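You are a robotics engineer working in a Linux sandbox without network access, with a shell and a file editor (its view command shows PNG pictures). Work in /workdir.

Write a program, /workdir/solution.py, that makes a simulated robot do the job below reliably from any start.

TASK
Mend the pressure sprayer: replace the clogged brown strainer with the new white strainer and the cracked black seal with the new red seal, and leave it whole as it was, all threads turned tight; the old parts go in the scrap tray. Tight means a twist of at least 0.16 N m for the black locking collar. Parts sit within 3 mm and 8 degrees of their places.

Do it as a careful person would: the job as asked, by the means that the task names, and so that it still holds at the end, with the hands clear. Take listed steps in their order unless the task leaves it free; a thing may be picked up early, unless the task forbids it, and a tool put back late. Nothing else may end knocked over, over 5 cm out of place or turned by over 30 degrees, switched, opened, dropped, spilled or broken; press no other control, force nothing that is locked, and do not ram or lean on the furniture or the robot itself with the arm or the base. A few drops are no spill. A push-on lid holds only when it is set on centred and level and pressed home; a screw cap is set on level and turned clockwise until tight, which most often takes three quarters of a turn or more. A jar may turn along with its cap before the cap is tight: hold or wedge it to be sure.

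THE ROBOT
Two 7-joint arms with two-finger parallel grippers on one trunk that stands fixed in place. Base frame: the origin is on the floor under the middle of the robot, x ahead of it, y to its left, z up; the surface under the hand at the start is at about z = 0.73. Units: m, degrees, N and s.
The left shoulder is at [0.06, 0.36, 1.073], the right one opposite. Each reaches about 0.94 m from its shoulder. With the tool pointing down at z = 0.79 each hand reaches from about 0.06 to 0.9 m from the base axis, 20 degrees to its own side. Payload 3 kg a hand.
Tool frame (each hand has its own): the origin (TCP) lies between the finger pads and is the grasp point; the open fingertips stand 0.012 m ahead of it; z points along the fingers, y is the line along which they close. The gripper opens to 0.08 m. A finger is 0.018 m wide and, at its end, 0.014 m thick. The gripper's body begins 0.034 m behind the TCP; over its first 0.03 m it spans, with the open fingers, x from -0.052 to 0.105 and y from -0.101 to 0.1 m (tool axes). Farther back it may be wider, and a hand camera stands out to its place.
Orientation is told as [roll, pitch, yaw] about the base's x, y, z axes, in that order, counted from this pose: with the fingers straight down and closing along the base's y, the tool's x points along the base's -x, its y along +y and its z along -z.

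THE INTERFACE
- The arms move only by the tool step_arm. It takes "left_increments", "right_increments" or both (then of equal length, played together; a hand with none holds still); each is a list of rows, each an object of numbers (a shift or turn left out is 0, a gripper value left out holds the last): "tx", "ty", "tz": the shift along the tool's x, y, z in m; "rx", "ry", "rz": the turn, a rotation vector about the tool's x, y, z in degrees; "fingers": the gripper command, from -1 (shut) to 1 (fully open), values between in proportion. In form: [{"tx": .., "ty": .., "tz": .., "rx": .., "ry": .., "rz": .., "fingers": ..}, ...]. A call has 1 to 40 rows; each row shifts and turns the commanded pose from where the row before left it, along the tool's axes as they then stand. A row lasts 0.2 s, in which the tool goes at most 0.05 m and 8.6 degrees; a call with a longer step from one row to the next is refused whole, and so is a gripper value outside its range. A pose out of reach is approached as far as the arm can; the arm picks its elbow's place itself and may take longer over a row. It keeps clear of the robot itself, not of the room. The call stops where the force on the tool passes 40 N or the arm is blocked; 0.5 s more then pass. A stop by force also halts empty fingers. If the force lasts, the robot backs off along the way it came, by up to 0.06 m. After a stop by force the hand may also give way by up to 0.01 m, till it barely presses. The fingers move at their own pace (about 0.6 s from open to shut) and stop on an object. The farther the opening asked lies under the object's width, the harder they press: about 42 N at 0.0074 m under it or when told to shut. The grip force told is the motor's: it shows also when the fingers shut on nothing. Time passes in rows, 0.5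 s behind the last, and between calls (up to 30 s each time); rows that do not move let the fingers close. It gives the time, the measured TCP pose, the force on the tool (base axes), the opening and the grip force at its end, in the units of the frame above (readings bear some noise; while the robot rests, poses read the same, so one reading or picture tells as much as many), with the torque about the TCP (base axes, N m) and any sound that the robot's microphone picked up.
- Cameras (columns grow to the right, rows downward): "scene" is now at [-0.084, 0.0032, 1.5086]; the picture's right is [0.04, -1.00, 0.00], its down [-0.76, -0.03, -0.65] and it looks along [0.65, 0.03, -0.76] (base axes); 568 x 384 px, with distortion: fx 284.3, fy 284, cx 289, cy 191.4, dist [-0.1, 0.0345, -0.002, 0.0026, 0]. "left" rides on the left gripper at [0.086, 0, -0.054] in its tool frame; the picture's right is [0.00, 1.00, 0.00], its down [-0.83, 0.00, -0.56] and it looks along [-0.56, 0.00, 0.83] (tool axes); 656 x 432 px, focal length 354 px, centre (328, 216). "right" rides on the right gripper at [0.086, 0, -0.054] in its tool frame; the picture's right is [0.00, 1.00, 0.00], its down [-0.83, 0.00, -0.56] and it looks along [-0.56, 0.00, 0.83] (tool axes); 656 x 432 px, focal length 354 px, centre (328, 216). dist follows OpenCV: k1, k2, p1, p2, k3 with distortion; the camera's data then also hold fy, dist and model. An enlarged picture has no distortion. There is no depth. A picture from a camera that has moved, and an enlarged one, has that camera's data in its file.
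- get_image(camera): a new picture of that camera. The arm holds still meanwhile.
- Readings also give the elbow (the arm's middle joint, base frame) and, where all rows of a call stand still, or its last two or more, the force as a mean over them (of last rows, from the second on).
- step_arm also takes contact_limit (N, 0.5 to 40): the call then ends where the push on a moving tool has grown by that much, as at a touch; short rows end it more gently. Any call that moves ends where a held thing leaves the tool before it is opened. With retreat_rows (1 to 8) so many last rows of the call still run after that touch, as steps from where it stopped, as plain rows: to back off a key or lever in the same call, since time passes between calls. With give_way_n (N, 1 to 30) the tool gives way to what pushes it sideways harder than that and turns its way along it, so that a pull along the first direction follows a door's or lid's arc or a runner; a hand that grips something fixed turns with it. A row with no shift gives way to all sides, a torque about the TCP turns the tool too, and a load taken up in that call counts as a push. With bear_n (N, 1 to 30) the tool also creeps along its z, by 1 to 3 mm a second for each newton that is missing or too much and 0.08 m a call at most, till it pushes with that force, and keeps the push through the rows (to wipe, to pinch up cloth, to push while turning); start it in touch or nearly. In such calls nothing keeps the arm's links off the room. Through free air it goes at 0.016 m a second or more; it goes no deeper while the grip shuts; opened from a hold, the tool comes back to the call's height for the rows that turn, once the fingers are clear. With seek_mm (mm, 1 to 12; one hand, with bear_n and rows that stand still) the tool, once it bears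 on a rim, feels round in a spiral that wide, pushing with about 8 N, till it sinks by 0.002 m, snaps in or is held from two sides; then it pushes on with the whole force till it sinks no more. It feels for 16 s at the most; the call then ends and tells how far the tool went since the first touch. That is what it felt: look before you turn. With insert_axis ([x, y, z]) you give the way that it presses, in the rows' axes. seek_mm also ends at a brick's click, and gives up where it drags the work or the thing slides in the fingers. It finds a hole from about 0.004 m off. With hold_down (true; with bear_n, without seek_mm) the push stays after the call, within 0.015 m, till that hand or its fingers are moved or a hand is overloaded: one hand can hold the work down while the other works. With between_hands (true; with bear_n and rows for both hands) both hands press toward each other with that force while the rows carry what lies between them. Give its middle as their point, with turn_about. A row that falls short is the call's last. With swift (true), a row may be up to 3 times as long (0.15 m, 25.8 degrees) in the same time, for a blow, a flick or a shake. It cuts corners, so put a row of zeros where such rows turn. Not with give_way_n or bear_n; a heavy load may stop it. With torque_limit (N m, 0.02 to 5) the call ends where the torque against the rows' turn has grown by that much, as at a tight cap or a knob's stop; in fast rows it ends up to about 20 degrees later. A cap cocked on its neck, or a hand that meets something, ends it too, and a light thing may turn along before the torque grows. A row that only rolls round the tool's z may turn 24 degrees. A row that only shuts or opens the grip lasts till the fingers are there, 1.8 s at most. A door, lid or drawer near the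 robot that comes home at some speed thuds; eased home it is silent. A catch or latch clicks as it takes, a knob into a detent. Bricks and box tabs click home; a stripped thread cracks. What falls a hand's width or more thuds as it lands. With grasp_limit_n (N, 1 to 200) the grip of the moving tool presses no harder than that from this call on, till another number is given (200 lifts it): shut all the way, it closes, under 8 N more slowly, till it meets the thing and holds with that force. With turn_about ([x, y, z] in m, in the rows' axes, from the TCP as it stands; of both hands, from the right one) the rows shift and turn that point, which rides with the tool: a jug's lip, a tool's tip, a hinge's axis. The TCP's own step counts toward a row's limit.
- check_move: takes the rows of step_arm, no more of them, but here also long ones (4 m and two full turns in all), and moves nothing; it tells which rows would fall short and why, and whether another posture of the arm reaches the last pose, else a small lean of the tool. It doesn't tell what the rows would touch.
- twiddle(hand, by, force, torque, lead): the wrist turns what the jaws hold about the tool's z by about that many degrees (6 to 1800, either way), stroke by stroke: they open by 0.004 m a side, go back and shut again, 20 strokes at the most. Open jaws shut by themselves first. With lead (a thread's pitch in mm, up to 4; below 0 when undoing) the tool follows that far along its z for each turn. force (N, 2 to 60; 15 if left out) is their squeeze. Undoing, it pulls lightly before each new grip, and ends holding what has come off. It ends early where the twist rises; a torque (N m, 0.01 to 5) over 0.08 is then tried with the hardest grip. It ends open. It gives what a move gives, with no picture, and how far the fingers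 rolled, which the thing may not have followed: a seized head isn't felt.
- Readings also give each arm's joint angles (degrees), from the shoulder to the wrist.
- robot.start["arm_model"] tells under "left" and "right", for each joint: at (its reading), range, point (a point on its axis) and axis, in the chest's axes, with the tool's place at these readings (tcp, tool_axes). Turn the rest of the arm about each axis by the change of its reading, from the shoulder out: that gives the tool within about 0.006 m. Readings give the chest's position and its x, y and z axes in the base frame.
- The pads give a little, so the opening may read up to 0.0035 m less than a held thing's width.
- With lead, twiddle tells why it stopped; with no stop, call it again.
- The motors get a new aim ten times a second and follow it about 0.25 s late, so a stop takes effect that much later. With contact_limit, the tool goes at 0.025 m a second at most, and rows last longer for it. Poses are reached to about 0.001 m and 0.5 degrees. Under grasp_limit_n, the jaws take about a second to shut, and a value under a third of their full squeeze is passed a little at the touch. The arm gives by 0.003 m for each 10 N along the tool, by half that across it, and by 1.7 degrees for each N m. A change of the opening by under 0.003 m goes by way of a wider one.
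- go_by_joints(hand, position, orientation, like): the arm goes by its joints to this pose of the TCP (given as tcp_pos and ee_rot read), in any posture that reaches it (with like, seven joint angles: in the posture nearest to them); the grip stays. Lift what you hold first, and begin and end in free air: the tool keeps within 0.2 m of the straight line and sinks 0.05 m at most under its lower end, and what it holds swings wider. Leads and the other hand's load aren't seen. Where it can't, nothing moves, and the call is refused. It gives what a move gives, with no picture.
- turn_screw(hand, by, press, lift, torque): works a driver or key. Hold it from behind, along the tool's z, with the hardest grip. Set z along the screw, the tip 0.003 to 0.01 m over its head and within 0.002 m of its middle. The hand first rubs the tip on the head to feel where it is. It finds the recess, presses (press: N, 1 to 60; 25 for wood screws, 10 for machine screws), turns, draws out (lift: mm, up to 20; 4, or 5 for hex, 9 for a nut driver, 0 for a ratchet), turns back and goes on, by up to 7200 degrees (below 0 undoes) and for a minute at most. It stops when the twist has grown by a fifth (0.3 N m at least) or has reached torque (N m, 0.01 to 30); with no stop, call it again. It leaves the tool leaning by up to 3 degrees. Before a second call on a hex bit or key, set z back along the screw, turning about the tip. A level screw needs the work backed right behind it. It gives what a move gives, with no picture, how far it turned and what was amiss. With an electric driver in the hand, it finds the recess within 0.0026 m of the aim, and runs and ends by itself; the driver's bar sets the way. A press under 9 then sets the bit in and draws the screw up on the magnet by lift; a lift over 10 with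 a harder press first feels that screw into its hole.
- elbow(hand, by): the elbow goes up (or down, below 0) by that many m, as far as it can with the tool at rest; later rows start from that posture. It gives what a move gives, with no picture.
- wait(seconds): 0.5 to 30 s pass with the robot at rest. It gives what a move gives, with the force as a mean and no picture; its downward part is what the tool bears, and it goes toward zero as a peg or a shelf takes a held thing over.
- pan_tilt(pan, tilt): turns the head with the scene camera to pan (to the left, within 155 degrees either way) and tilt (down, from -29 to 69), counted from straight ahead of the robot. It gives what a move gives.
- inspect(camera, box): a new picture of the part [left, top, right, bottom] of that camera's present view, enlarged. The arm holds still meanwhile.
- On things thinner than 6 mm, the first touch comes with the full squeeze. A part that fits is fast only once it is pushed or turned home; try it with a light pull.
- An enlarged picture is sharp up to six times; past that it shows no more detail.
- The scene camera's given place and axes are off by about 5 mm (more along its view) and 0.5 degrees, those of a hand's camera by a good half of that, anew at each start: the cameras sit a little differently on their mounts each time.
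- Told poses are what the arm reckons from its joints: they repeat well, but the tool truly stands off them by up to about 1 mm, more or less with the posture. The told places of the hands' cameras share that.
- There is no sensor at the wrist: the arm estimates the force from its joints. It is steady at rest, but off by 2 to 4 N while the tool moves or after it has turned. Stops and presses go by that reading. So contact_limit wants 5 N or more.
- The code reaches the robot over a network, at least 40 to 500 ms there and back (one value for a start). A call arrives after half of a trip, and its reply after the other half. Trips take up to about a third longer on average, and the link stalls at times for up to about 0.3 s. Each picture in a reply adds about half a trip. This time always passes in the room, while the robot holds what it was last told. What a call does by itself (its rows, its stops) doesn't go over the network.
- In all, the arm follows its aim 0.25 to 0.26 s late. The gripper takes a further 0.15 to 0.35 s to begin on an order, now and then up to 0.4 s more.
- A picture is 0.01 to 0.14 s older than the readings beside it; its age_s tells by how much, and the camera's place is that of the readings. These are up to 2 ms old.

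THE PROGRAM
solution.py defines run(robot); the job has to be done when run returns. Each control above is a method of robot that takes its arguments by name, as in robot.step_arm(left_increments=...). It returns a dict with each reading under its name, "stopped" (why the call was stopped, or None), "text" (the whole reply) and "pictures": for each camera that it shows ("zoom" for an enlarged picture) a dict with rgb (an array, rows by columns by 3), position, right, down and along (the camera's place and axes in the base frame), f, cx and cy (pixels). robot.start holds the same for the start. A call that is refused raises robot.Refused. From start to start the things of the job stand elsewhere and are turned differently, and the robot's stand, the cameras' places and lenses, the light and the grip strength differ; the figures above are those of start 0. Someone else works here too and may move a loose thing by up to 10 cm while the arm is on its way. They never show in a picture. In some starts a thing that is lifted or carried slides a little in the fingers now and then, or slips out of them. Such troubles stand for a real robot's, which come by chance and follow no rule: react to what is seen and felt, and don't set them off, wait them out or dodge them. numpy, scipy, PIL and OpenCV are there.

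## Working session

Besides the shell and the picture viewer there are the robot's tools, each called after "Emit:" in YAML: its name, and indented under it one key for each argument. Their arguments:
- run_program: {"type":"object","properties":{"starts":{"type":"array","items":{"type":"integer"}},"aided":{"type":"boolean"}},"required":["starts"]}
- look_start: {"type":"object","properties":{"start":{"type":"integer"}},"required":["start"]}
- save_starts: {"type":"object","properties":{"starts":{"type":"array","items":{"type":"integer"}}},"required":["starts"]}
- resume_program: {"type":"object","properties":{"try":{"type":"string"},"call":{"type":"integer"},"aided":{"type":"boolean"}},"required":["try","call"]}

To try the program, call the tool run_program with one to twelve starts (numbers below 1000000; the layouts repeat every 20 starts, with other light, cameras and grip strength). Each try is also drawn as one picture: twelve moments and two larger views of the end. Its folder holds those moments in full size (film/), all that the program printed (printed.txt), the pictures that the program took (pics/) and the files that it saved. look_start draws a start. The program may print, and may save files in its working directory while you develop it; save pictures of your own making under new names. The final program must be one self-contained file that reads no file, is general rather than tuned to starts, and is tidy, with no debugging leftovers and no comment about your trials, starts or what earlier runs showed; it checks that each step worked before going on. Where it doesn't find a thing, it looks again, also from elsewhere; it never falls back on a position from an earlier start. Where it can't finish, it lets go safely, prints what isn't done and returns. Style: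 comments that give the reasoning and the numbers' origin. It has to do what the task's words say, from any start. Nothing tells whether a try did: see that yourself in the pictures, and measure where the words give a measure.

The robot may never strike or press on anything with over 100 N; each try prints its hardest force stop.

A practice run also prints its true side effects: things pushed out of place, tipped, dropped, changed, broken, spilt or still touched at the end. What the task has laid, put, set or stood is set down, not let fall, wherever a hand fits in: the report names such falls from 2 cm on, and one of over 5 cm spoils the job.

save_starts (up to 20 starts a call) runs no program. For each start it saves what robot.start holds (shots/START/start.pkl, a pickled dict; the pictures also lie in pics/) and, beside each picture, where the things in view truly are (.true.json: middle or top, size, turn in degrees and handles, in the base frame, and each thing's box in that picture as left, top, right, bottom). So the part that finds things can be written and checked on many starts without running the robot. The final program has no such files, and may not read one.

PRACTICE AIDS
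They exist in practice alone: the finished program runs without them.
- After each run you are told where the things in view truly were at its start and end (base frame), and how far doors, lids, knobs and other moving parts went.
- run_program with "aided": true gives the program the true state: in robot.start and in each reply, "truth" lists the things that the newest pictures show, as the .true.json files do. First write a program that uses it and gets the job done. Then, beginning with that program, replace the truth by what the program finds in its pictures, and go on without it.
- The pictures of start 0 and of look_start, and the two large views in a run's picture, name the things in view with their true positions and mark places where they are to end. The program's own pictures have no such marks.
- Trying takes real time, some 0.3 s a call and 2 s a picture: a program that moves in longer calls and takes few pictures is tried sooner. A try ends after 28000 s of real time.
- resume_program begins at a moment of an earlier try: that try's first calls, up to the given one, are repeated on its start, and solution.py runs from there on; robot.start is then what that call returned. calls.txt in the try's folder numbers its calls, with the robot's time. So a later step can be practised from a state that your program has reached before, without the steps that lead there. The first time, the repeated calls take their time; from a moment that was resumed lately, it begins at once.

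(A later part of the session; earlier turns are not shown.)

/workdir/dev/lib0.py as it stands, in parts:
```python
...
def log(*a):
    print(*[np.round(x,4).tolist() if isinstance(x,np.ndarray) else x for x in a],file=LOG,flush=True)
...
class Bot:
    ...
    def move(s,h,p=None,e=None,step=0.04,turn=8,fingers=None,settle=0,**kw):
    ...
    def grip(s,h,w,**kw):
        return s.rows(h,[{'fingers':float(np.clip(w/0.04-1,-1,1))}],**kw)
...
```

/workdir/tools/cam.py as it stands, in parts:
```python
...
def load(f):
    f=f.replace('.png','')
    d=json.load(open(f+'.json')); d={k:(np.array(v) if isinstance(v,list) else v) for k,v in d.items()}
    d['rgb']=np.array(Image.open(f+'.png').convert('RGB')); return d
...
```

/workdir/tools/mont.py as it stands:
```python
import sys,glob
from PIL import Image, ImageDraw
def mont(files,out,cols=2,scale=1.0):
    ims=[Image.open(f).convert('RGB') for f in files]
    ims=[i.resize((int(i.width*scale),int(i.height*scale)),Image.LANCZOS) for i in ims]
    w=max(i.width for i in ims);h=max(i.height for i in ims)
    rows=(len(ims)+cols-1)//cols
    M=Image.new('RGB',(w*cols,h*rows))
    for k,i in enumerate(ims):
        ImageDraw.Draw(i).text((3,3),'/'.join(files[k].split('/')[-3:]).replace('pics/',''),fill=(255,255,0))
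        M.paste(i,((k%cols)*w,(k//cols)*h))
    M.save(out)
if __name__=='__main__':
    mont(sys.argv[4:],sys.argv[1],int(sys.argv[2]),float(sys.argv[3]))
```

```bash
cd /workdir && D=$(ls -d runs/* | tail -1); echo $D; cat $D/log.txt | cut -c1-300;  python3 tools/mont.py /tmp/a.png 4 0.65 $(ls $D/pics/*.png | grep -v 000_); tail -1 $D/calls.txt
```

```text
runs/007_start0
holder t 162.0 [0.6258, 0.2651, 0.8554] [-0.1, -0.3, -0.1] F [0.2, 1.2, -0.1] M [-0.15, -0.21, -0.03] w 0.0304 27.2 stop True
     > stopped in row 16 (left hand): the force on the tool changed by as much as was asked; the commanded pose now lies on the row's line, as far along as the tool got
   T air pump [0.628, 0.265, 0.801] y-88.0 t2 [0.738, 0.865]
   T air pump [0.63, 0.265, 0.801] y-88.0 t0 [0.738, 0.864]
seal t 174.4 [0.5544, 0.0899, 0.938] [0.0, -0.3, 0.1] F [-1.6, 0.4, -0.4] M [-0.15, -0.29, 0.14] w 0.0452 20.3 stop False
   T brown strainer [0.555, 0.09, 0.881] y-88.0 t0 [0.839, 0.924] | black seal [0.555, 0.089, 0.958] y-88.0 t0 [0.951, 0.964]
tray t 184.5 [0.4822, -0.1551, 0.76] [0.0, 0.1, 0.1] F [-1.4, 0.5, 1.4] M [-0.06, 0.01, 0.05] w 0.0448 20.4 stop True
     > stopped in row 9 (right hand): the force on the tool changed by as much as was asked; the commanded pose now lies on the row's line, as far along as the tool got
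   T black seal [0.483, -0.155, 0.748] y-88.0 t0 [0.742, 0.754]
strainer t 198.4 [0.5551, 0.0897, 0.928] [0.0, 0.1, 0.1] F [-1.2, 0.6, -0.7] M [-0.05, -0.17, 0.08] w 0.0452 20.0 stop False
   T brown strainer [0.555, 0.089, 0.974] y-88.0 t0 [0.931, 1.016] | sprayer tank [0.555, 0.098, 0.826] y-89.0 t0 [0.738, 0.914]
tray t 216.5 [0.4836, -0.0846, 0.8309] [0.0, 0.1, 0.1] F [-2.3, 0.9, 1.8] M [-0.12, -0.12, 0.06] w 0.0452 20.5 stop True
     > stopped in row 9 (right hand): the force on the tool changed by as much as was asked; the commanded pose now lies on the row's line, as far along as the tool got
   T brown strainer [0.483, -0.085, 0.785] y-88.0 t0 [0.742, 0.827]
new t 234.1 [0.6649, -0.0424, 0.8269] [0.0, 0.1, 0.1] F [-0.4, 2.5, 0.1] M [-0.13, 0.04, -0.07] w 0.0452 20.5 stop False
   T white strainer [0.554, 0.089, 0.973] y158.0 t0 [0.931, 1.016]
in t 248.0 [0.5546, 0.0894, 0.9277] [0.0, 0.1, 0.1] F [0.9, 0.8, 2.0] M [0.02, 0.26, 0.08] w 0.0452 20.6 stop True
     > stopped in row 22 (right hand): the force on the tool changed by as much as was asked; the commanded pose now lies on the row's line, as far along as the tool got
   T white strainer [0.555, 0.089, 0.881] y158.0 t0 [0.839, 0.924] | sprayer tank [0.555, 0.098, 0.826] y-89.0 t0 [0.738, 0.914]
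new t 262.7 [0.6268, -0.2097, 0.7554] [-0.1, 0.1, 89.9] F [-1.7, 5.2, 0.3] M [-0.89, -0.16, 0.12] w 0.0452 20.6 stop False
   T red seal [0.555, 0.089, 0.989] y-139.0 t0 [0.983, 0.995]
in t 274.3 [0.5551, 0.0907, 0.9401] [0.2, -0.1, -0.2] F [-0.8, 0.0, -0.2] M [0.0, -0.01, 0.11] w 0.0452 20.2 stop True
     > stopped in row 8 (right hand): the force on the tool changed by as much as was asked; the commanded pose now lies on the row's line, as far along as the tool got
   T red seal [0.556, 0.09, 0.929] y-139.0 t1 [0.922, 0.935] | sprayer tank [0.555, 0.098, 0.826] y-89.0 t0 [0.738, 0.914]
   T red seal [0.555, 0.09, 0.928] y-139.0 t4 [0.92, 0.936]
pump t 290.5 [0.6282, 0.2652, 0.8549] [0.0, 0.4, -0.2] F [-0.7, -0.7, -0.3] M [0.01, -0.2, -0.14] w 0.0304 24.5 stop False
in t 303.5 [0.5528, 0.09, 0.9709] [0.0, 0.3, -0.2] F [-1.0, 1.8, 0.3] M [-0.3, -0.15, 0.15] w 0.0304 25.7 stop True
     > stopped in row 24 (left hand): the force on the tool changed by as much as was asked; the commanded pose now lies on the row's line, as far along as the tool got
   T red seal [0.555, 0.09, 0.926] y-139.0 t0 [0.92, 0.932] | air pump [0.555, 0.09, 0.917] y-88.0 t0 [0.854, 0.98] | sprayer tank [0.555, 0.098, 0.826] y-89.0 t0 [0.738, 0.914]
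   T locking collar [0.555, 0.09, 1.004] y0.0 t0 [0.986, 1.023]
on t 330.7 [0.5551, 0.0897, 0.9515] [0.1, 0.0, 159.9] F [-1.0, 0.7, -1.3] M [-0.1, -0.2, 0.03] w 0.0564 25.6 stop True
     > stopped in row 20 (left hand): the force on the tool changed by as much as was asked; the commanded pose now lies on the row's line, as far along as the tool got
   T air pump [0.555, 0.088, 0.917] y-88.0 t0 [0.854, 0.98] | locking collar [0.555, 0.089, 0.932] y0.0 t0 [0.913, 0.951] | sprayer tank [0.555, 0.097, 0.826] y-90.0 t0 [0.738, 0.914]
back1 t 333.7 [0.555, 0.0897, 0.952] [0.0, -0.2, -154.9] F [-1.0, 0.3, -1.2] M [-0.09, -0.18, -0.72] w 0.0564 23.5 stop False
   T locking collar [0.555, 0.09, 0.932] y3.0 t0 [0.913, 0.95]
back2 t 336.2 [0.5553, 0.0899, 0.952] [0.1, 0.2, -110.1] F [0.0, -1.3, 0.7] M [0.02, -0.21, -0.61] w 0.0564 27.7 stop False
   T locking collar [0.555, 0.09, 0.932] y3.0 t0 [0.913, 0.95]
back3 t 339.2 [0.5551, 0.0894, 0.9521] [0.1, 0.1, -65.0] F [1.8, 0.3, 0.8] M [-0.31, -0.07, -0.74] w 0.0564 23.3 stop False
   T locking collar [0.555, 0.09, 0.932] y3.0 t0 [0.913, 0.951]
back4 t 342.2 [0.555, 0.0898, 0.9518] [0.1, 0.2, -19.9] F [-0.6, 0.2, 0.4] M [-0.16, 0.0, -0.69] w 0.0564 23.6 stop False
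   T locking collar [0.555, 0.09, 0.932] y3.0 t0 [0.913, 0.951]
back5 t 345.4 [0.5545, 0.0897, 0.9518] [0.0, -0.2, 25.1] F [-0.8, 0.7, 0.0] M [-0.22, 0.24, -0.76] w 0.0564 23.7 stop False
   T locking collar [0.555, 0.09, 0.932] y3.0 t0 [0.913, 0.95]
back6 t 348.0 [0.555, 0.09, 0.9527] [-0.2, -0.2, 69.4] F [1.9, -0.3, 4.2] M [-0.37, 0.17, -0.98] w 0.056 27.3 stop False
   T locking collar [0.555, 0.09, 0.932] y3.0 t0 [0.913, 0.951]
k1 t 350.5 [0.5551, 0.0899, 0.9522] [-0.2, -0.2, 25.2] F [1.0, -1.4, 3.5] M [-0.25, 0.13, -0.24] w 0.056 27.2 stop False
   T locking collar [0.554, 0.09, 0.932] y-41.0 t0 [0.913, 0.95]
k2 t 353.1 [0.5553, 0.0898, 0.952] [0.0, -0.3, -19.7] F [0.8, 1.7, 4.7] M [-0.44, 0.13, -0.26] w 0.056 27.5 stop False
   T locking collar [0.555, 0.09, 0.931] y-86.0 t0 [0.912, 0.95]
k3 t 355.6 [0.5553, 0.0896, 0.9515] [0.0, -0.2, -64.5] F [-0.3, 0.0, 4.4] M [-0.05, 0.05, -0.15] w 0.056 27.2 stop False
   T locking collar [0.555, 0.09, 0.93] y-131.0 t0 [0.912, 0.949]
k4 t 358.1 [0.5549, 0.0894, 0.9507] [0.0, -0.1, -109.5] F [-2.1, 1.2, 5.5] M [-0.17, -0.3, 0.03] w 0.056 26.5 stop False
   T locking collar [0.555, 0.09, 0.93] y-176.0 t0 [0.911, 0.948]
k5 t 360.7 [0.5547, 0.0896, 0.9502] [0.0, -0.1, -154.5] F [0.3, 0.5, 5.6] M [0.05, 0.01, -0.11] w 0.056 26.8 stop False
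   T locking collar [0.555, 0.09, 0.929] y139.0 t0 [0.911, 0.948]
k6 t 363.2 [0.5548, 0.0899, 0.9499] [0.0, -0.1, 160.2] F [0.3, -0.5, 4.9] M [0.0, 0.02, -0.02] w 0.056 27.0 stop False
   T locking collar [0.555, 0.09, 0.929] y94.0 t0 [0.91, 0.947]
stroke t 384.9 [0.5549, 0.09, 0.9479] [0.0, 0.1, 160.0] F [-0.2, 1.8, -0.5] M [0.29, -0.46, 0.21] w 0.0564 25.6 stop False
   T locking collar [0.555, 0.09, 0.926] y-176.0 t0 [0.907, 0.945] | sprayer tank [0.555, 0.097, 0.826] y-91.0 t0 [0.738, 0.914]
stroke t 404.9 [0.5546, 0.0897, 0.9482] [0.1, 0.1, 160.1] F [2.6, 1.1, 0.4] M [0.21, -0.37, 0.16] w 0.056 28.3 stop False
   T locking collar [0.554, 0.09, 0.923] y-86.0 t0 [0.904, 0.942] | sprayer tank [0.555, 0.097, 0.826] y-91.0 t0 [0.738, 0.914]
188 417.1 s step_arm
```

View /tmp/a.png

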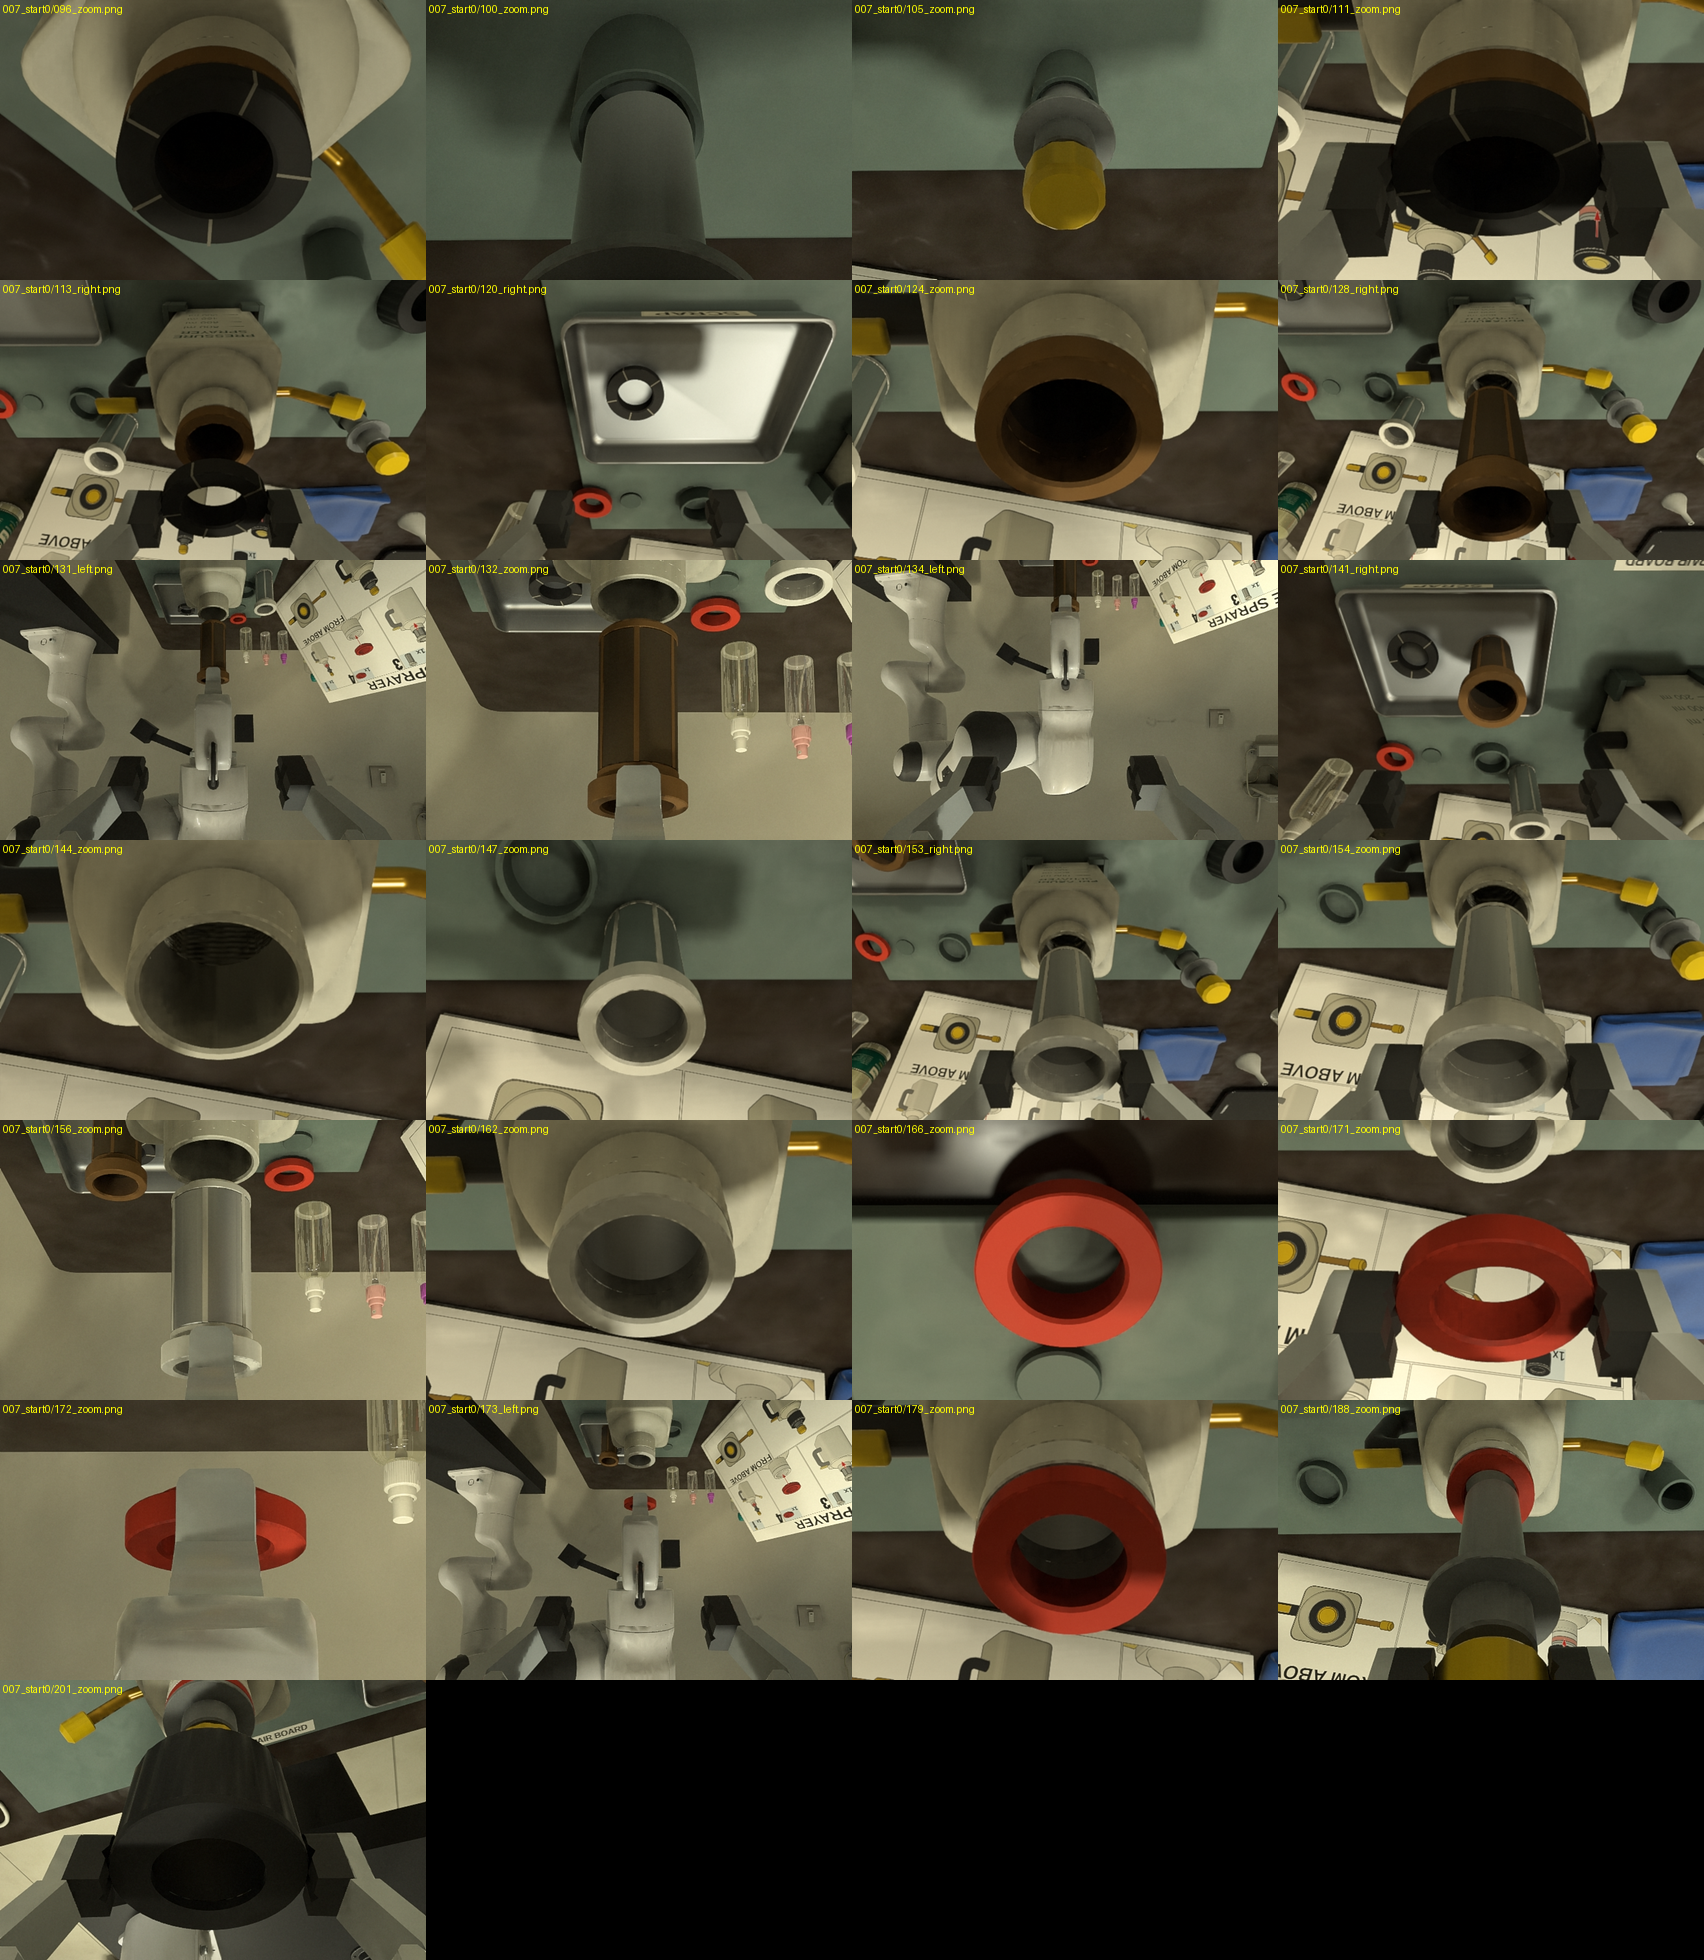

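```bash
cd /workdir
cat dev/lib0.py > solution.py; cat >> solution.py <<'EOF'
def run(robot):
    b=Bot(robot); h='left'
    N=np.array([0.555,0.0897,0.0]); Z=np.array([0,0,1.])
    def one(tag):
        L=b.last; t=b.T['black locking collar']; k=b.T['pressure sprayer tank']
        log(tag,L['left_tcp_pos'][2],L['left_ee_rot'][2],'Fz',L['left_ft_force'][2],'Mz',L['left_wrist_torque'][2],L['left_grasp_force'],'|',t['yaw'],t['foot_top_z'],k['yaw'],k['foot_top_z'][0],[l[:150] for l in L['text'].split('\n') if not l.startswith(('left_','right_','time_s','chest','head pan','left joints allow'))])
    b.move(h,N+Z*0.9478,-90,turn=8,torque_limit=0.5); one('a')
    for y in range(-95,-150,-5):
        b.move(h,e=y,turn=2.5,settle=1); one(y)
    b.grip(h,0.075); one('open'); b.move(h,e=0,turn=20); b.grip(h,0,grasp_limit_n=200); one('shut')
    for y in range(-3,-25,-3):
        b.move(h,e=y,turn=2.5,settle=1); one(y)
    b.grip(h,0.075,grasp_limit_n=35); one('open'); b.move(h,e=-200,turn=20); b.grip(h,0); one('shut')
    for y in range(-198,-185,2):
        b.move(h,e=y,turn=2.5,settle=1); one(y)
    b.move(h,N+Z*0.9505,70,turn=8); one('s1')
    for j in range(2):
        b.grip(h,0.075); b.move(h,e=-200,turn=20); b.move(h,N+Z*0.9478,settle=1);  b.grip(h,0)
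        b.move(h,N+Z*0.9505,70,turn=8); one('s')
    b.grip(h,0.075); b.move(h,e=-200,turn=20); b.move(h,N+Z*0.9478,settle=1);  b.grip(h,0)
    for y in range(-170,0,20):
        b.move(h,e=y); one(y)
    b.move(h,N+Z*0.958,step=0.002); one('lift')
EOF
```

```text
(no output)
```

Emit:
resume_program:
  try: "007_start0"
  call: 188
  aided: true

```text
start 0: the program ran to its end; ended at 545 s after 58 calls; force stops 0; side effects: sprayer collar is still touched; picture: runs/008_start0/film.png
truly, at the start (base frame, m): new white strainer middle [0.665, -0.042, 0.78], turned 158.0 degrees; new red seal middle [0.627, -0.21, 0.744], turned -49.0 degrees; yellow-handled air pump middle [0.555, 0.09, 0.917], turned -90.0 degrees; black locking collar middle [0.555, 0.09, 0.922], turned -90.0 degrees; scrap tray top [0.483, -0.115, 0.742], turned -90.0 degrees; white spray button middle [0.662, -0.305, 0.839], slid to -0.0 (shut 0.0, open 0.005); white spray head middle [0.662, -0.305, 0.807], turned 70.0 degrees; pink spray button middle [0.732, -0.332, 0.837], slid to -0.0 (shut 0.0, open 0.005); pink spray head middle [0.732, -0.332, 0.805], turned -140.0 degrees; purple spray button middle [0.789, -0.323, 0.837], slid to -0.0 (shut 0.0, open 0.005); purple spray head middle [0.789, -0.323, 0.805], turned -30.0 degrees; white-topped spray bottle middle [0.662, -0.305, 0.777], turned 70.0 degrees; pressure sprayer tank middle [0.555, 0.097, 0.826], turned -90.0 degrees; flip lid of the solution bottle middle [0.894, -0.339, 0.893], turned to -0.0 degrees (shut 0.0, open 150.0); dip tube of the white head middle [0.662, -0.301, 0.756], turned to -0.1 degrees (shut -32.0, open 32.0); teal cap middle [0.894, -0.339, 0.883], turned 160.0 degrees
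truly, at the end (base frame, m): new white strainer middle [0.555, 0.09, 0.881], turned 158.0 degrees; yellow-handled air pump middle [0.555, 0.089, 0.917], turned -112.0 degrees; black locking collar middle [0.555, 0.09, 0.94], turned 97.0 degrees; clogged brown strainer middle [0.483, -0.085, 0.784], turned -88.0 degrees; cracked black seal middle [0.482, -0.159, 0.748], turned -88.0 degrees; scrap tray top [0.483, -0.119, 0.742], turned -90.0 degrees; pressure sprayer tank middle [0.555, 0.097, 0.826], turned -89.0 degrees; sprayer repair board middle [0.545, 0.09, 0.756], turned -90.0 degrees; white spray button middle [0.662, -0.305, 0.839], slid to -0.0 (shut 0.0, open 0.005); white spray head middle [0.662, -0.305, 0.807], turned 70.0 degrees; scrap tray middle [0.483, -0.119, 0.753], turned -90.0 degrees; pink spray button middle [0.732, -0.332, 0.837], slid to -0.0 (shut 0.0, open 0.005); white-topped spray bottle middle [0.662, -0.305, 0.777], turned 70.0 degrees; pink spray head middle [0.732, -0.332, 0.805], turned -140.0 degrees; dip tube of the white head middle [0.662, -0.301, 0.756], turned to -0.1 degrees (shut -32.0, open 32.0); pressure sprayer leaflet middle [0.866, 0.013, 0.863], turned -104.0 degrees
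truly, parts that move: white spray button slides from 0 (shut) to 5 (open) mm: -0 at the start, -0 to -0 on the way, -0 at the end; pink spray button slides from 0 (shut) to 5 (open) mm: -0 at the start, -0 to -0 on the way, -0 at the end; purple spray button slides from 0 (shut) to 5 (open) mm: -0 at the start, -0 to -0 on the way, -0 at the end; flip lid of the solution bottle turns from 0 (shut) to 150 (open) degrees: -0 at the start, -0 to -0 on the way, -0 at the end; dip tube of the white head turns from -32 (shut) to 32 (open) degrees: -0.1 at the start, -0.1 to -0.1 on the way, -0.1 at the end; blue spray button slides from 0 (shut) to 5 (open) mm: -0 at the start, -0 to -0 on the way, -0 at the end; green spray button slides from 0 (shut) to 5 (open) mm: -0 at the start, -0 to -0 on the way, -0 at the end
```

```bash
cd /workdir && D=$(ls -d runs/* | tail -1); echo $D; cat $D/log.txt | cut -c1-300
```

```text
runs/008_start0
a 0.947 -25.2 Fz -2.7 Mz 0.24 23.6 | 179.0 [0.903, 0.94] -90.0 0.738 ['stopped in row 14 (left hand): the torque grew by the amount asked; the commanded pose is now the measured one']
-95 0.9471 -94.3 Fz -2.1 Mz 0.69 24.5 | 177.0 [0.903, 0.94] -91.0 0.738 []
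-100 0.9472 -99.6 Fz -2.5 Mz 0.54 23.1 | 177.0 [0.903, 0.94] -91.0 0.738 []
-105 0.9473 -103.9 Fz -2.4 Mz 0.88 24.4 | 177.0 [0.903, 0.94] -91.0 0.738 []
-110 0.9473 -108.4 Fz -2.4 Mz 1.1 26.3 | 177.0 [0.903, 0.94] -91.0 0.738 []
-115 0.9475 -114.1 Fz -2.3 Mz 0.85 24.1 | 177.0 [0.903, 0.94] -91.0 0.738 []
-120 0.9475 -119.4 Fz -1.9 Mz 0.65 23.8 | 177.0 [0.903, 0.94] -91.0 0.738 []
-125 0.9476 -124.7 Fz -2.7 Mz 0.59 24.6 | 177.0 [0.903, 0.941] -91.0 0.738 []
-130 0.9476 -128.4 Fz -2.8 Mz 1.18 24.7 | 177.0 [0.903, 0.941] -91.0 0.738 []
-135 0.9476 -134.0 Fz -1.8 Mz 0.98 26.9 | 177.0 [0.903, 0.941] -91.0 0.738 []
-140 0.9476 -139.1 Fz -2.1 Mz 0.79 23.7 | 177.0 [0.903, 0.941] -91.0 0.738 []
-145 0.9476 -144.4 Fz -2.0 Mz 0.72 22.0 | 177.0 [0.903, 0.94] -91.0 0.738 []
open 0.9476 -144.9 Fz -1.9 Mz 0.38 0.0 | 177.0 [0.903, 0.94] -91.0 0.738 []
shut 0.9472 -0.2 Fz -2.3 Mz 0.25 41.4 | 177.0 [0.903, 0.94] -91.0 0.738 []
-3 0.9472 -1.0 Fz -1.6 Mz 1.27 42.4 | 177.0 [0.903, 0.94] -91.0 0.738 []
-6 0.9472 -4.5 Fz -0.3 Mz 1.05 41.4 | 177.0 [0.903, 0.94] -91.0 0.738 []
-9 0.9472 -8.0 Fz -0.9 Mz 0.8 41.3 | 177.0 [0.903, 0.94] -91.0 0.738 []
-12 0.9472 -11.1 Fz -0.8 Mz 0.66 39.7 | 177.0 [0.903, 0.94] -91.0 0.738 []
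-15 0.9473 -13.4 Fz -2.4 Mz 0.99 39.4 | 177.0 [0.903, 0.94] -91.0 0.738 []
-18 0.9473 -15.9 Fz -2.1 Mz 1.35 40.0 | 177.0 [0.903, 0.94] -91.0 0.738 []
-21 0.9473 -18.8 Fz -2.5 Mz 1.4 40.7 | 177.0 [0.903, 0.94] -91.0 0.738 []
-24 0.9471 -22.1 Fz -2.5 Mz 1.35 41.8 | 177.0 [0.903, 0.94] -91.0 0.738 []
open 0.9472 -24.1 Fz -1.7 Mz 0.19 0.0 | 177.0 [0.903, 0.94] -91.0 0.738 []
shut 0.9471 159.9 Fz -2.3 Mz 0.27 32.6 | 177.0 [0.903, 0.94] -91.0 0.738 []
-198 0.9471 161.9 Fz -2.0 Mz 0.17 32.8 | 179.0 [0.903, 0.94] -89.0 0.738 []
-196 0.9471 163.1 Fz -1.7 Mz -0.03 32.7 | -179.0 [0.903, 0.94] -89.0 0.738 []
-194 0.9472 165.6 Fz -2.1 Mz -0.03 33.1 | -177.0 [0.903, 0.94] -89.0 0.738 []
-192 0.9472 167.5 Fz -2.6 Mz 0.16 33.1 | -175.0 [0.903, 0.94] -89.0 0.738 []
-190 0.9472 169.2 Fz -2.3 Mz 0.05 32.6 | -173.0 [0.903, 0.94] -89.0 0.738 []
-188 0.9472 171.3 Fz -3.0 Mz 0.1 33.0 | -171.0 [0.903, 0.94] -89.0 0.738 []
-186 0.9473 173.7 Fz -3.2 Mz -0.03 32.8 | -169.0 [0.904, 0.941] -89.0 0.738 []
s1 0.95 70.1 Fz -0.9 Mz 0.13 32.5 | 88.0 [0.906, 0.943] -89.0 0.738 []
s 0.9508 69.9 Fz 0.1 Mz 0.1 32.0 | -3.0 [0.909, 0.946] -89.0 0.738 []
s 0.9517 69.6 Fz -0.9 Mz 0.13 33.0 | -93.0 [0.912, 0.949] -89.0 0.738 []
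-170 0.9499 -170.2 Fz 0.4 Mz 0.25 32.7 | -63.0 [0.913, 0.95] -89.0 0.738 []
-150 0.9502 -150.3 Fz 0.5 Mz 0.28 32.8 | -44.0 [0.913, 0.95] -89.0 0.738 []
-130 0.9505 -130.4 Fz 0.3 Mz 0.3 33.0 | -24.0 [0.913, 0.95] -89.0 0.738 []
-110 0.9507 -110.3 Fz 3.1 Mz 0.26 32.6 | -3.0 [0.913, 0.95] -89.0 0.738 []
-90 0.9508 -90.3 Fz 1.8 Mz 0.3 32.7 | 17.0 [0.913, 0.95] -89.0 0.738 []
-70 0.9508 -70.3 Fz 3.3 Mz 0.32 33.1 | 37.0 [0.913, 0.95] -89.0 0.738 []
-50 0.9508 -50.4 Fz 3.2 Mz 0.21 33.3 | 56.0 [0.913, 0.95] -89.0 0.738 []
-30 0.9509 -30.4 Fz 3.9 Mz 0.15 33.1 | 76.0 [0.913, 0.951] -89.0 0.738 []
-10 0.9508 -10.2 Fz 3.1 Mz 0.16 32.5 | 97.0 [0.913, 0.95] -89.0 0.738 []
lift 0.9591 -10.3 Fz -4.0 Mz 0.18 33.2 | 97.0 [0.921, 0.959] -89.0 0.738 []
```

```bash
cd /workdir
stat -c '%n %w %y' runs/* runs/*/solution.py runs/*/film.png runs/*/log.txt | sed 's/\.[0-9]* +0000//g; s/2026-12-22//g'; cat runs/007_start0/calls.txt | sed -n '74,120p' | tr '\n' ';'
```

```text
runs/002_start0  21:18:07  21:18:29
runs/003_start0  21:21:17  21:23:06
runs/004_start0  21:24:15  21:29:51
runs/005_start0  21:30:48  21:36:05
runs/006_start0  21:37:09  21:44:56
runs/007_start0  21:47:26  22:06:36
runs/008_start0  22:08:22  22:28:09
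runs/002_start0/solution.py  21:18:07  21:18:07
runs/003_start0/solution.py  21:21:17  21:21:17
runs/004_start0/solution.py  21:24:15  21:24:15
runs/005_start0/solution.py  21:30:48  21:30:48
runs/006_start0/solution.py  21:37:09  21:37:09
runs/007_start0/solution.py  21:47:26  21:47:26
runs/008_start0/solution.py  22:08:22  22:08:22
runs/002_start0/film.png  21:18:29 1970-01-01 00:00:00
runs/003_start0/film.png  21:23:06 1970-01-01 00:00:00
runs/004_start0/film.png  21:29:51 1970-01-01 00:00:00
runs/005_start0/film.png  21:36:05 1970-01-01 00:00:00
runs/006_start0/film.png  21:44:56 1970-01-01 00:00:00
runs/007_start0/film.png  22:06:36 1970-01-01 00:00:00
runs/008_start0/film.png  22:28:09 1970-01-01 00:00:00
runs/003_start0/log.txt  21:21:17  21:22:15
runs/004_start0/log.txt  21:24:15  21:28:58
runs/005_start0/log.txt  21:30:49  21:35:50
runs/006_start0/log.txt  21:37:10  21:44:29
runs/007_start0/log.txt  21:47:27  22:05:10
runs/008_start0/log.txt  22:08:23  22:27:12
74 155.2 s step_arm;75 156.9 s step_arm;76 157.4 s inspect;77 162.0 s step_arm;78 163.5 s step_arm;79 164.8 s step_arm;80 165.2 s inspect;81 167.3 s step_arm;82 169.6 s step_arm;83 171.3 s step_arm;84 174.4 s step_arm;85 174.8 s inspect;86 176.7 s step_arm;87 177.2 s get_image;88 179.7 s step_arm;89 181.7 s step_arm;90 184.5 s step_arm;91 185.8 s step_arm;92 187.4 s step_arm;93 187.8 s get_image;94 189.6 s step_arm;95 191.9 s step_arm;96 192.3 s inspect;97 194.7 s step_arm;98 198.4 s step_arm;99 201.4 s step_arm;100 201.9 s get_image;101 206.4 s step_arm;102 206.9 s get_image;103 207.5 s inspect;104 209.3 s step_arm;105 209.7 s get_image;106 211.8 s step_arm;107 213.7 s step_arm;108 216.5 s step_arm;109 218.0 s step_arm;110 219.3 s step_arm;111 219.8 s get_image;112 221.3 s step_arm;113 223.4 s step_arm;114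 223.8 s inspect;115 225.9 s step_arm;116 227.4 s step_arm;117 227.8 s inspect;118 229.8 s step_arm;119 234.1 s step_arm;120 236.1 s step_arm;
```

```bash
cd /workdir && python3 -c "
from PIL import Image
import numpy as np
a=Image.open('runs/007_start0/pics/131_left.png').crop((170,100,430,432)).resize((780,996),Image.LANCZOS)
b=Image.open('runs/007_start0/pics/134_left.png').crop((40,50,400,400)).resize((1024,996),Image.LANCZOS)
m=Image.new('RGB',(1804,996)); m.paste(a,(0,0)); m.paste(b,(780,0)); m.save('/tmp/a.png')"
```

```text
(no output)
```

View /tmp/a.png

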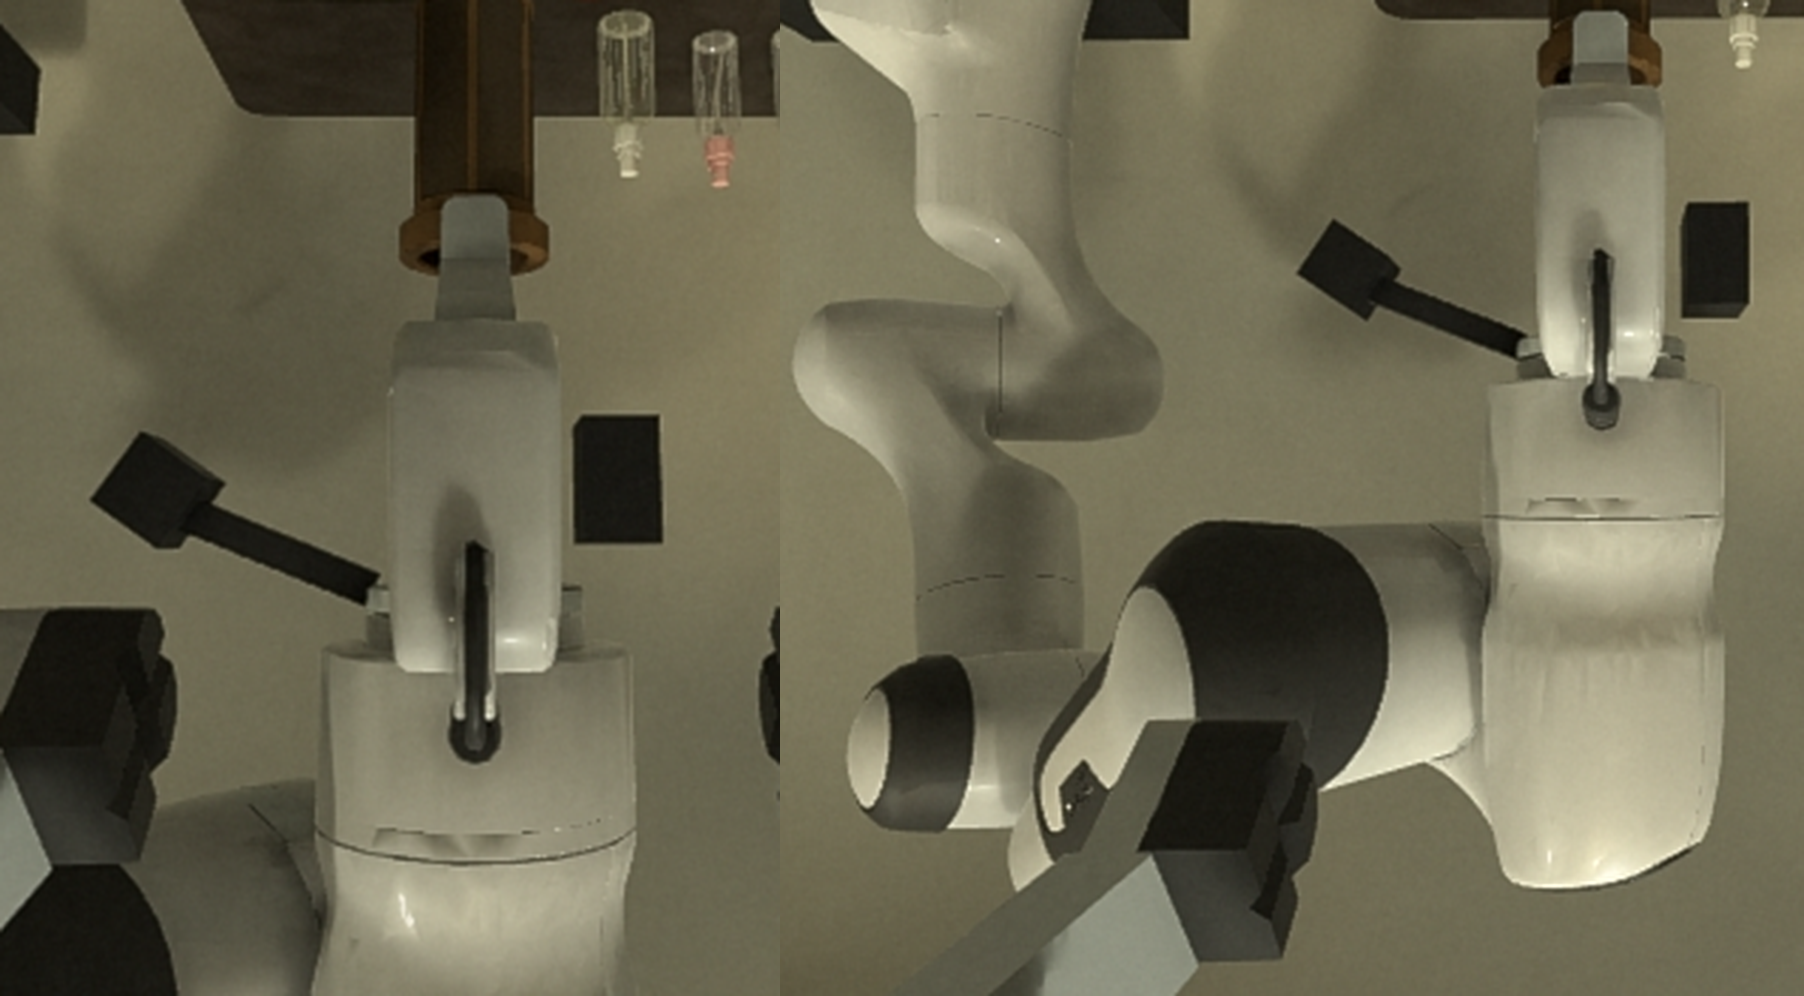

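```bash
cd /workdir && python3 -c "
import json,pickle,numpy as np,collections
R=collections.defaultdict(list)
for s in range(20):
    T={}
    for c in ['scene','left','right']:
        for t in json.load(open(f'shots/{s}/pics/000_{c}.true.json'))['things']: T[t['name']]=t
    N=np.array(T['black locking collar']['centre'][:2])
    for n,t in T.items():
        if 'size' in t: R[n].append((s,*np.round(np.array(t.get('centre',t.get('top'))[:2])-N,3),t['yaw'],t['size'],t.get('foot_top_z')))
for n,v in R.items():
    a=np.array([x[1:4] for x in v]); print(n,len(v),a.min(0),a.max(0),v[0][4:])
for n in ['new white strainer','new red seal']: print(n,[(x[0],int(x[1]*1000),int(x[2]*1000)) for x in R[n]])
"
python3 tools/mont.py /tmp/a.png 2 1.3 shots/7/pics/000_right.png shots/15/pics/000_right.png shots/11/pics/000_left.png shots/8/pics/000_left.png
```

```text
new white strainer 20 [-2.50e-02 -3.58e-01 -1.46e+02] [ 1.53e-01 -2.10e-02  1.78e+02] ([0.046, 0.046, 0.085], [0.738, 0.823])
new red seal 20 [ 3.80e-02 -3.27e-01 -1.80e+02] [1.38e-01 6.00e-03 1.62e+02] ([0.046, 0.046, 0.012], [0.738, 0.75])
yellow-handled air pump 20 [  0.   0. -90.] [  0.   0. -90.] ([0.046, 0.046, 0.126], [0.854, 0.98])
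black locking collar 20 [  0.   0. -90.] [  0.   0. -90.] ([0.057, 0.057, 0.037], [0.903, 0.94])
scrap tray 20 [-7.20e-02 -2.06e-01 -9.00e+01] [-4.90e-02 -2.05e-01  9.10e+01] ([0.164, 0.114], None)
white spray head 20 [ 0.107 -0.395 69.   ] [ 0.108 -0.395 70.   ] ([0.021, 0.021, 0.051], [0.782, 0.833])
pink spray head 20 [   0.177   -0.426 -144.   ] [   0.179   -0.421 -140.   ] ([0.021, 0.021, 0.051], [0.78, 0.831])
purple spray head 16 [  0.234  -0.413 -30.   ] [  0.234  -0.413 -30.   ] ([0.021, 0.021, 0.051], [0.78, 0.831])
white-topped spray bottle 19 [ 0.107 -0.395 69.   ] [ 0.108 -0.395 70.   ] ([0.038, 0.038, 0.094], [0.73, 0.824])
pressure sprayer tank 16 [ 0.e+00  7.e-03 -9.e+01] [ 0.e+00  7.e-03 -9.e+01] ([0.199, 0.092, 0.176], [0.738, 0.914])
teal cap 12 [  0.339  -0.429 160.   ] [  0.339  -0.429 160.   ] ([0.026, 0.026, 0.02], [0.873, 0.893])
sprayer repair board 7 [-1.e-02  0.e+00 -9.e+01] [-1.e-02  0.e+00 -9.e+01] ([0.62, 0.3, 0.053], [0.73, 0.783])
pink-topped spray bottle 7 [   0.177   -0.426 -144.   ] [   0.179   -0.421 -140.   ] ([0.032, 0.032, 0.092], [0.73, 0.822])
blue spray head 2 [0.115 0.41  0.   ] [0.115 0.41  0.   ] ([0.021, 0.021, 0.051], [0.78, 0.831])
orange hose coupling 1 [ 4.30e-02  3.55e-01 -9.00e+01] [ 4.30e-02  3.55e-01 -9.00e+01] ([0.015, 0.015, 0.051], [0.73, 0.745])
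solution bottle 1 [  0.339  -0.429 160.   ] [  0.339  -0.429 160.   ] ([0.064, 0.064, 0.156], [0.73, 0.885])
purple-topped spray bottle 1 [  0.234  -0.413 -30.   ] [  0.234  -0.413 -30.   ] ([0.032, 0.032, 0.092], [0.73, 0.822])
pressure sprayer leaflet 1 [ 3.3e-01 -7.5e-02 -8.1e+01] [ 3.3e-01 -7.5e-02 -8.1e+01] ([0.42, 0.193, 0.265], [0.73, 0.995])
new white strainer [(0, 110, -132), (1, 92, -21), (2, 103, -208), (3, 43, -246), (4, 100, -125), (5, 56, -213), (6, 137, -277), (7, 153, -358), (8, 98, -24), (9, 134, -75), (10, 110, -148), (11, 131, -121), (12, -25, -336), (13, 134, -131), (14, 129, -102), (15, 39, -356), (16, 129, -141), (17, 27, -192), (18, 95, -132), (19, 102, -75)]
new red seal [(0, 72, -300), (1, 75, -284), (2, 123, -327), (3, 138, -182), (4, 54, -215), (5, 132, -71), (6, 38, -309), (7, 49, -272), (8, 61, -219), (9, 40, -304), (10, 93, -297), (11, 97, 6), (12, 114, -87), (13, 127, -51), (14, 38, -201), (15, 131, -67), (16, 124, -247), (17, 132, -279), (18, 77, -326), (19, 110, -322)]
```

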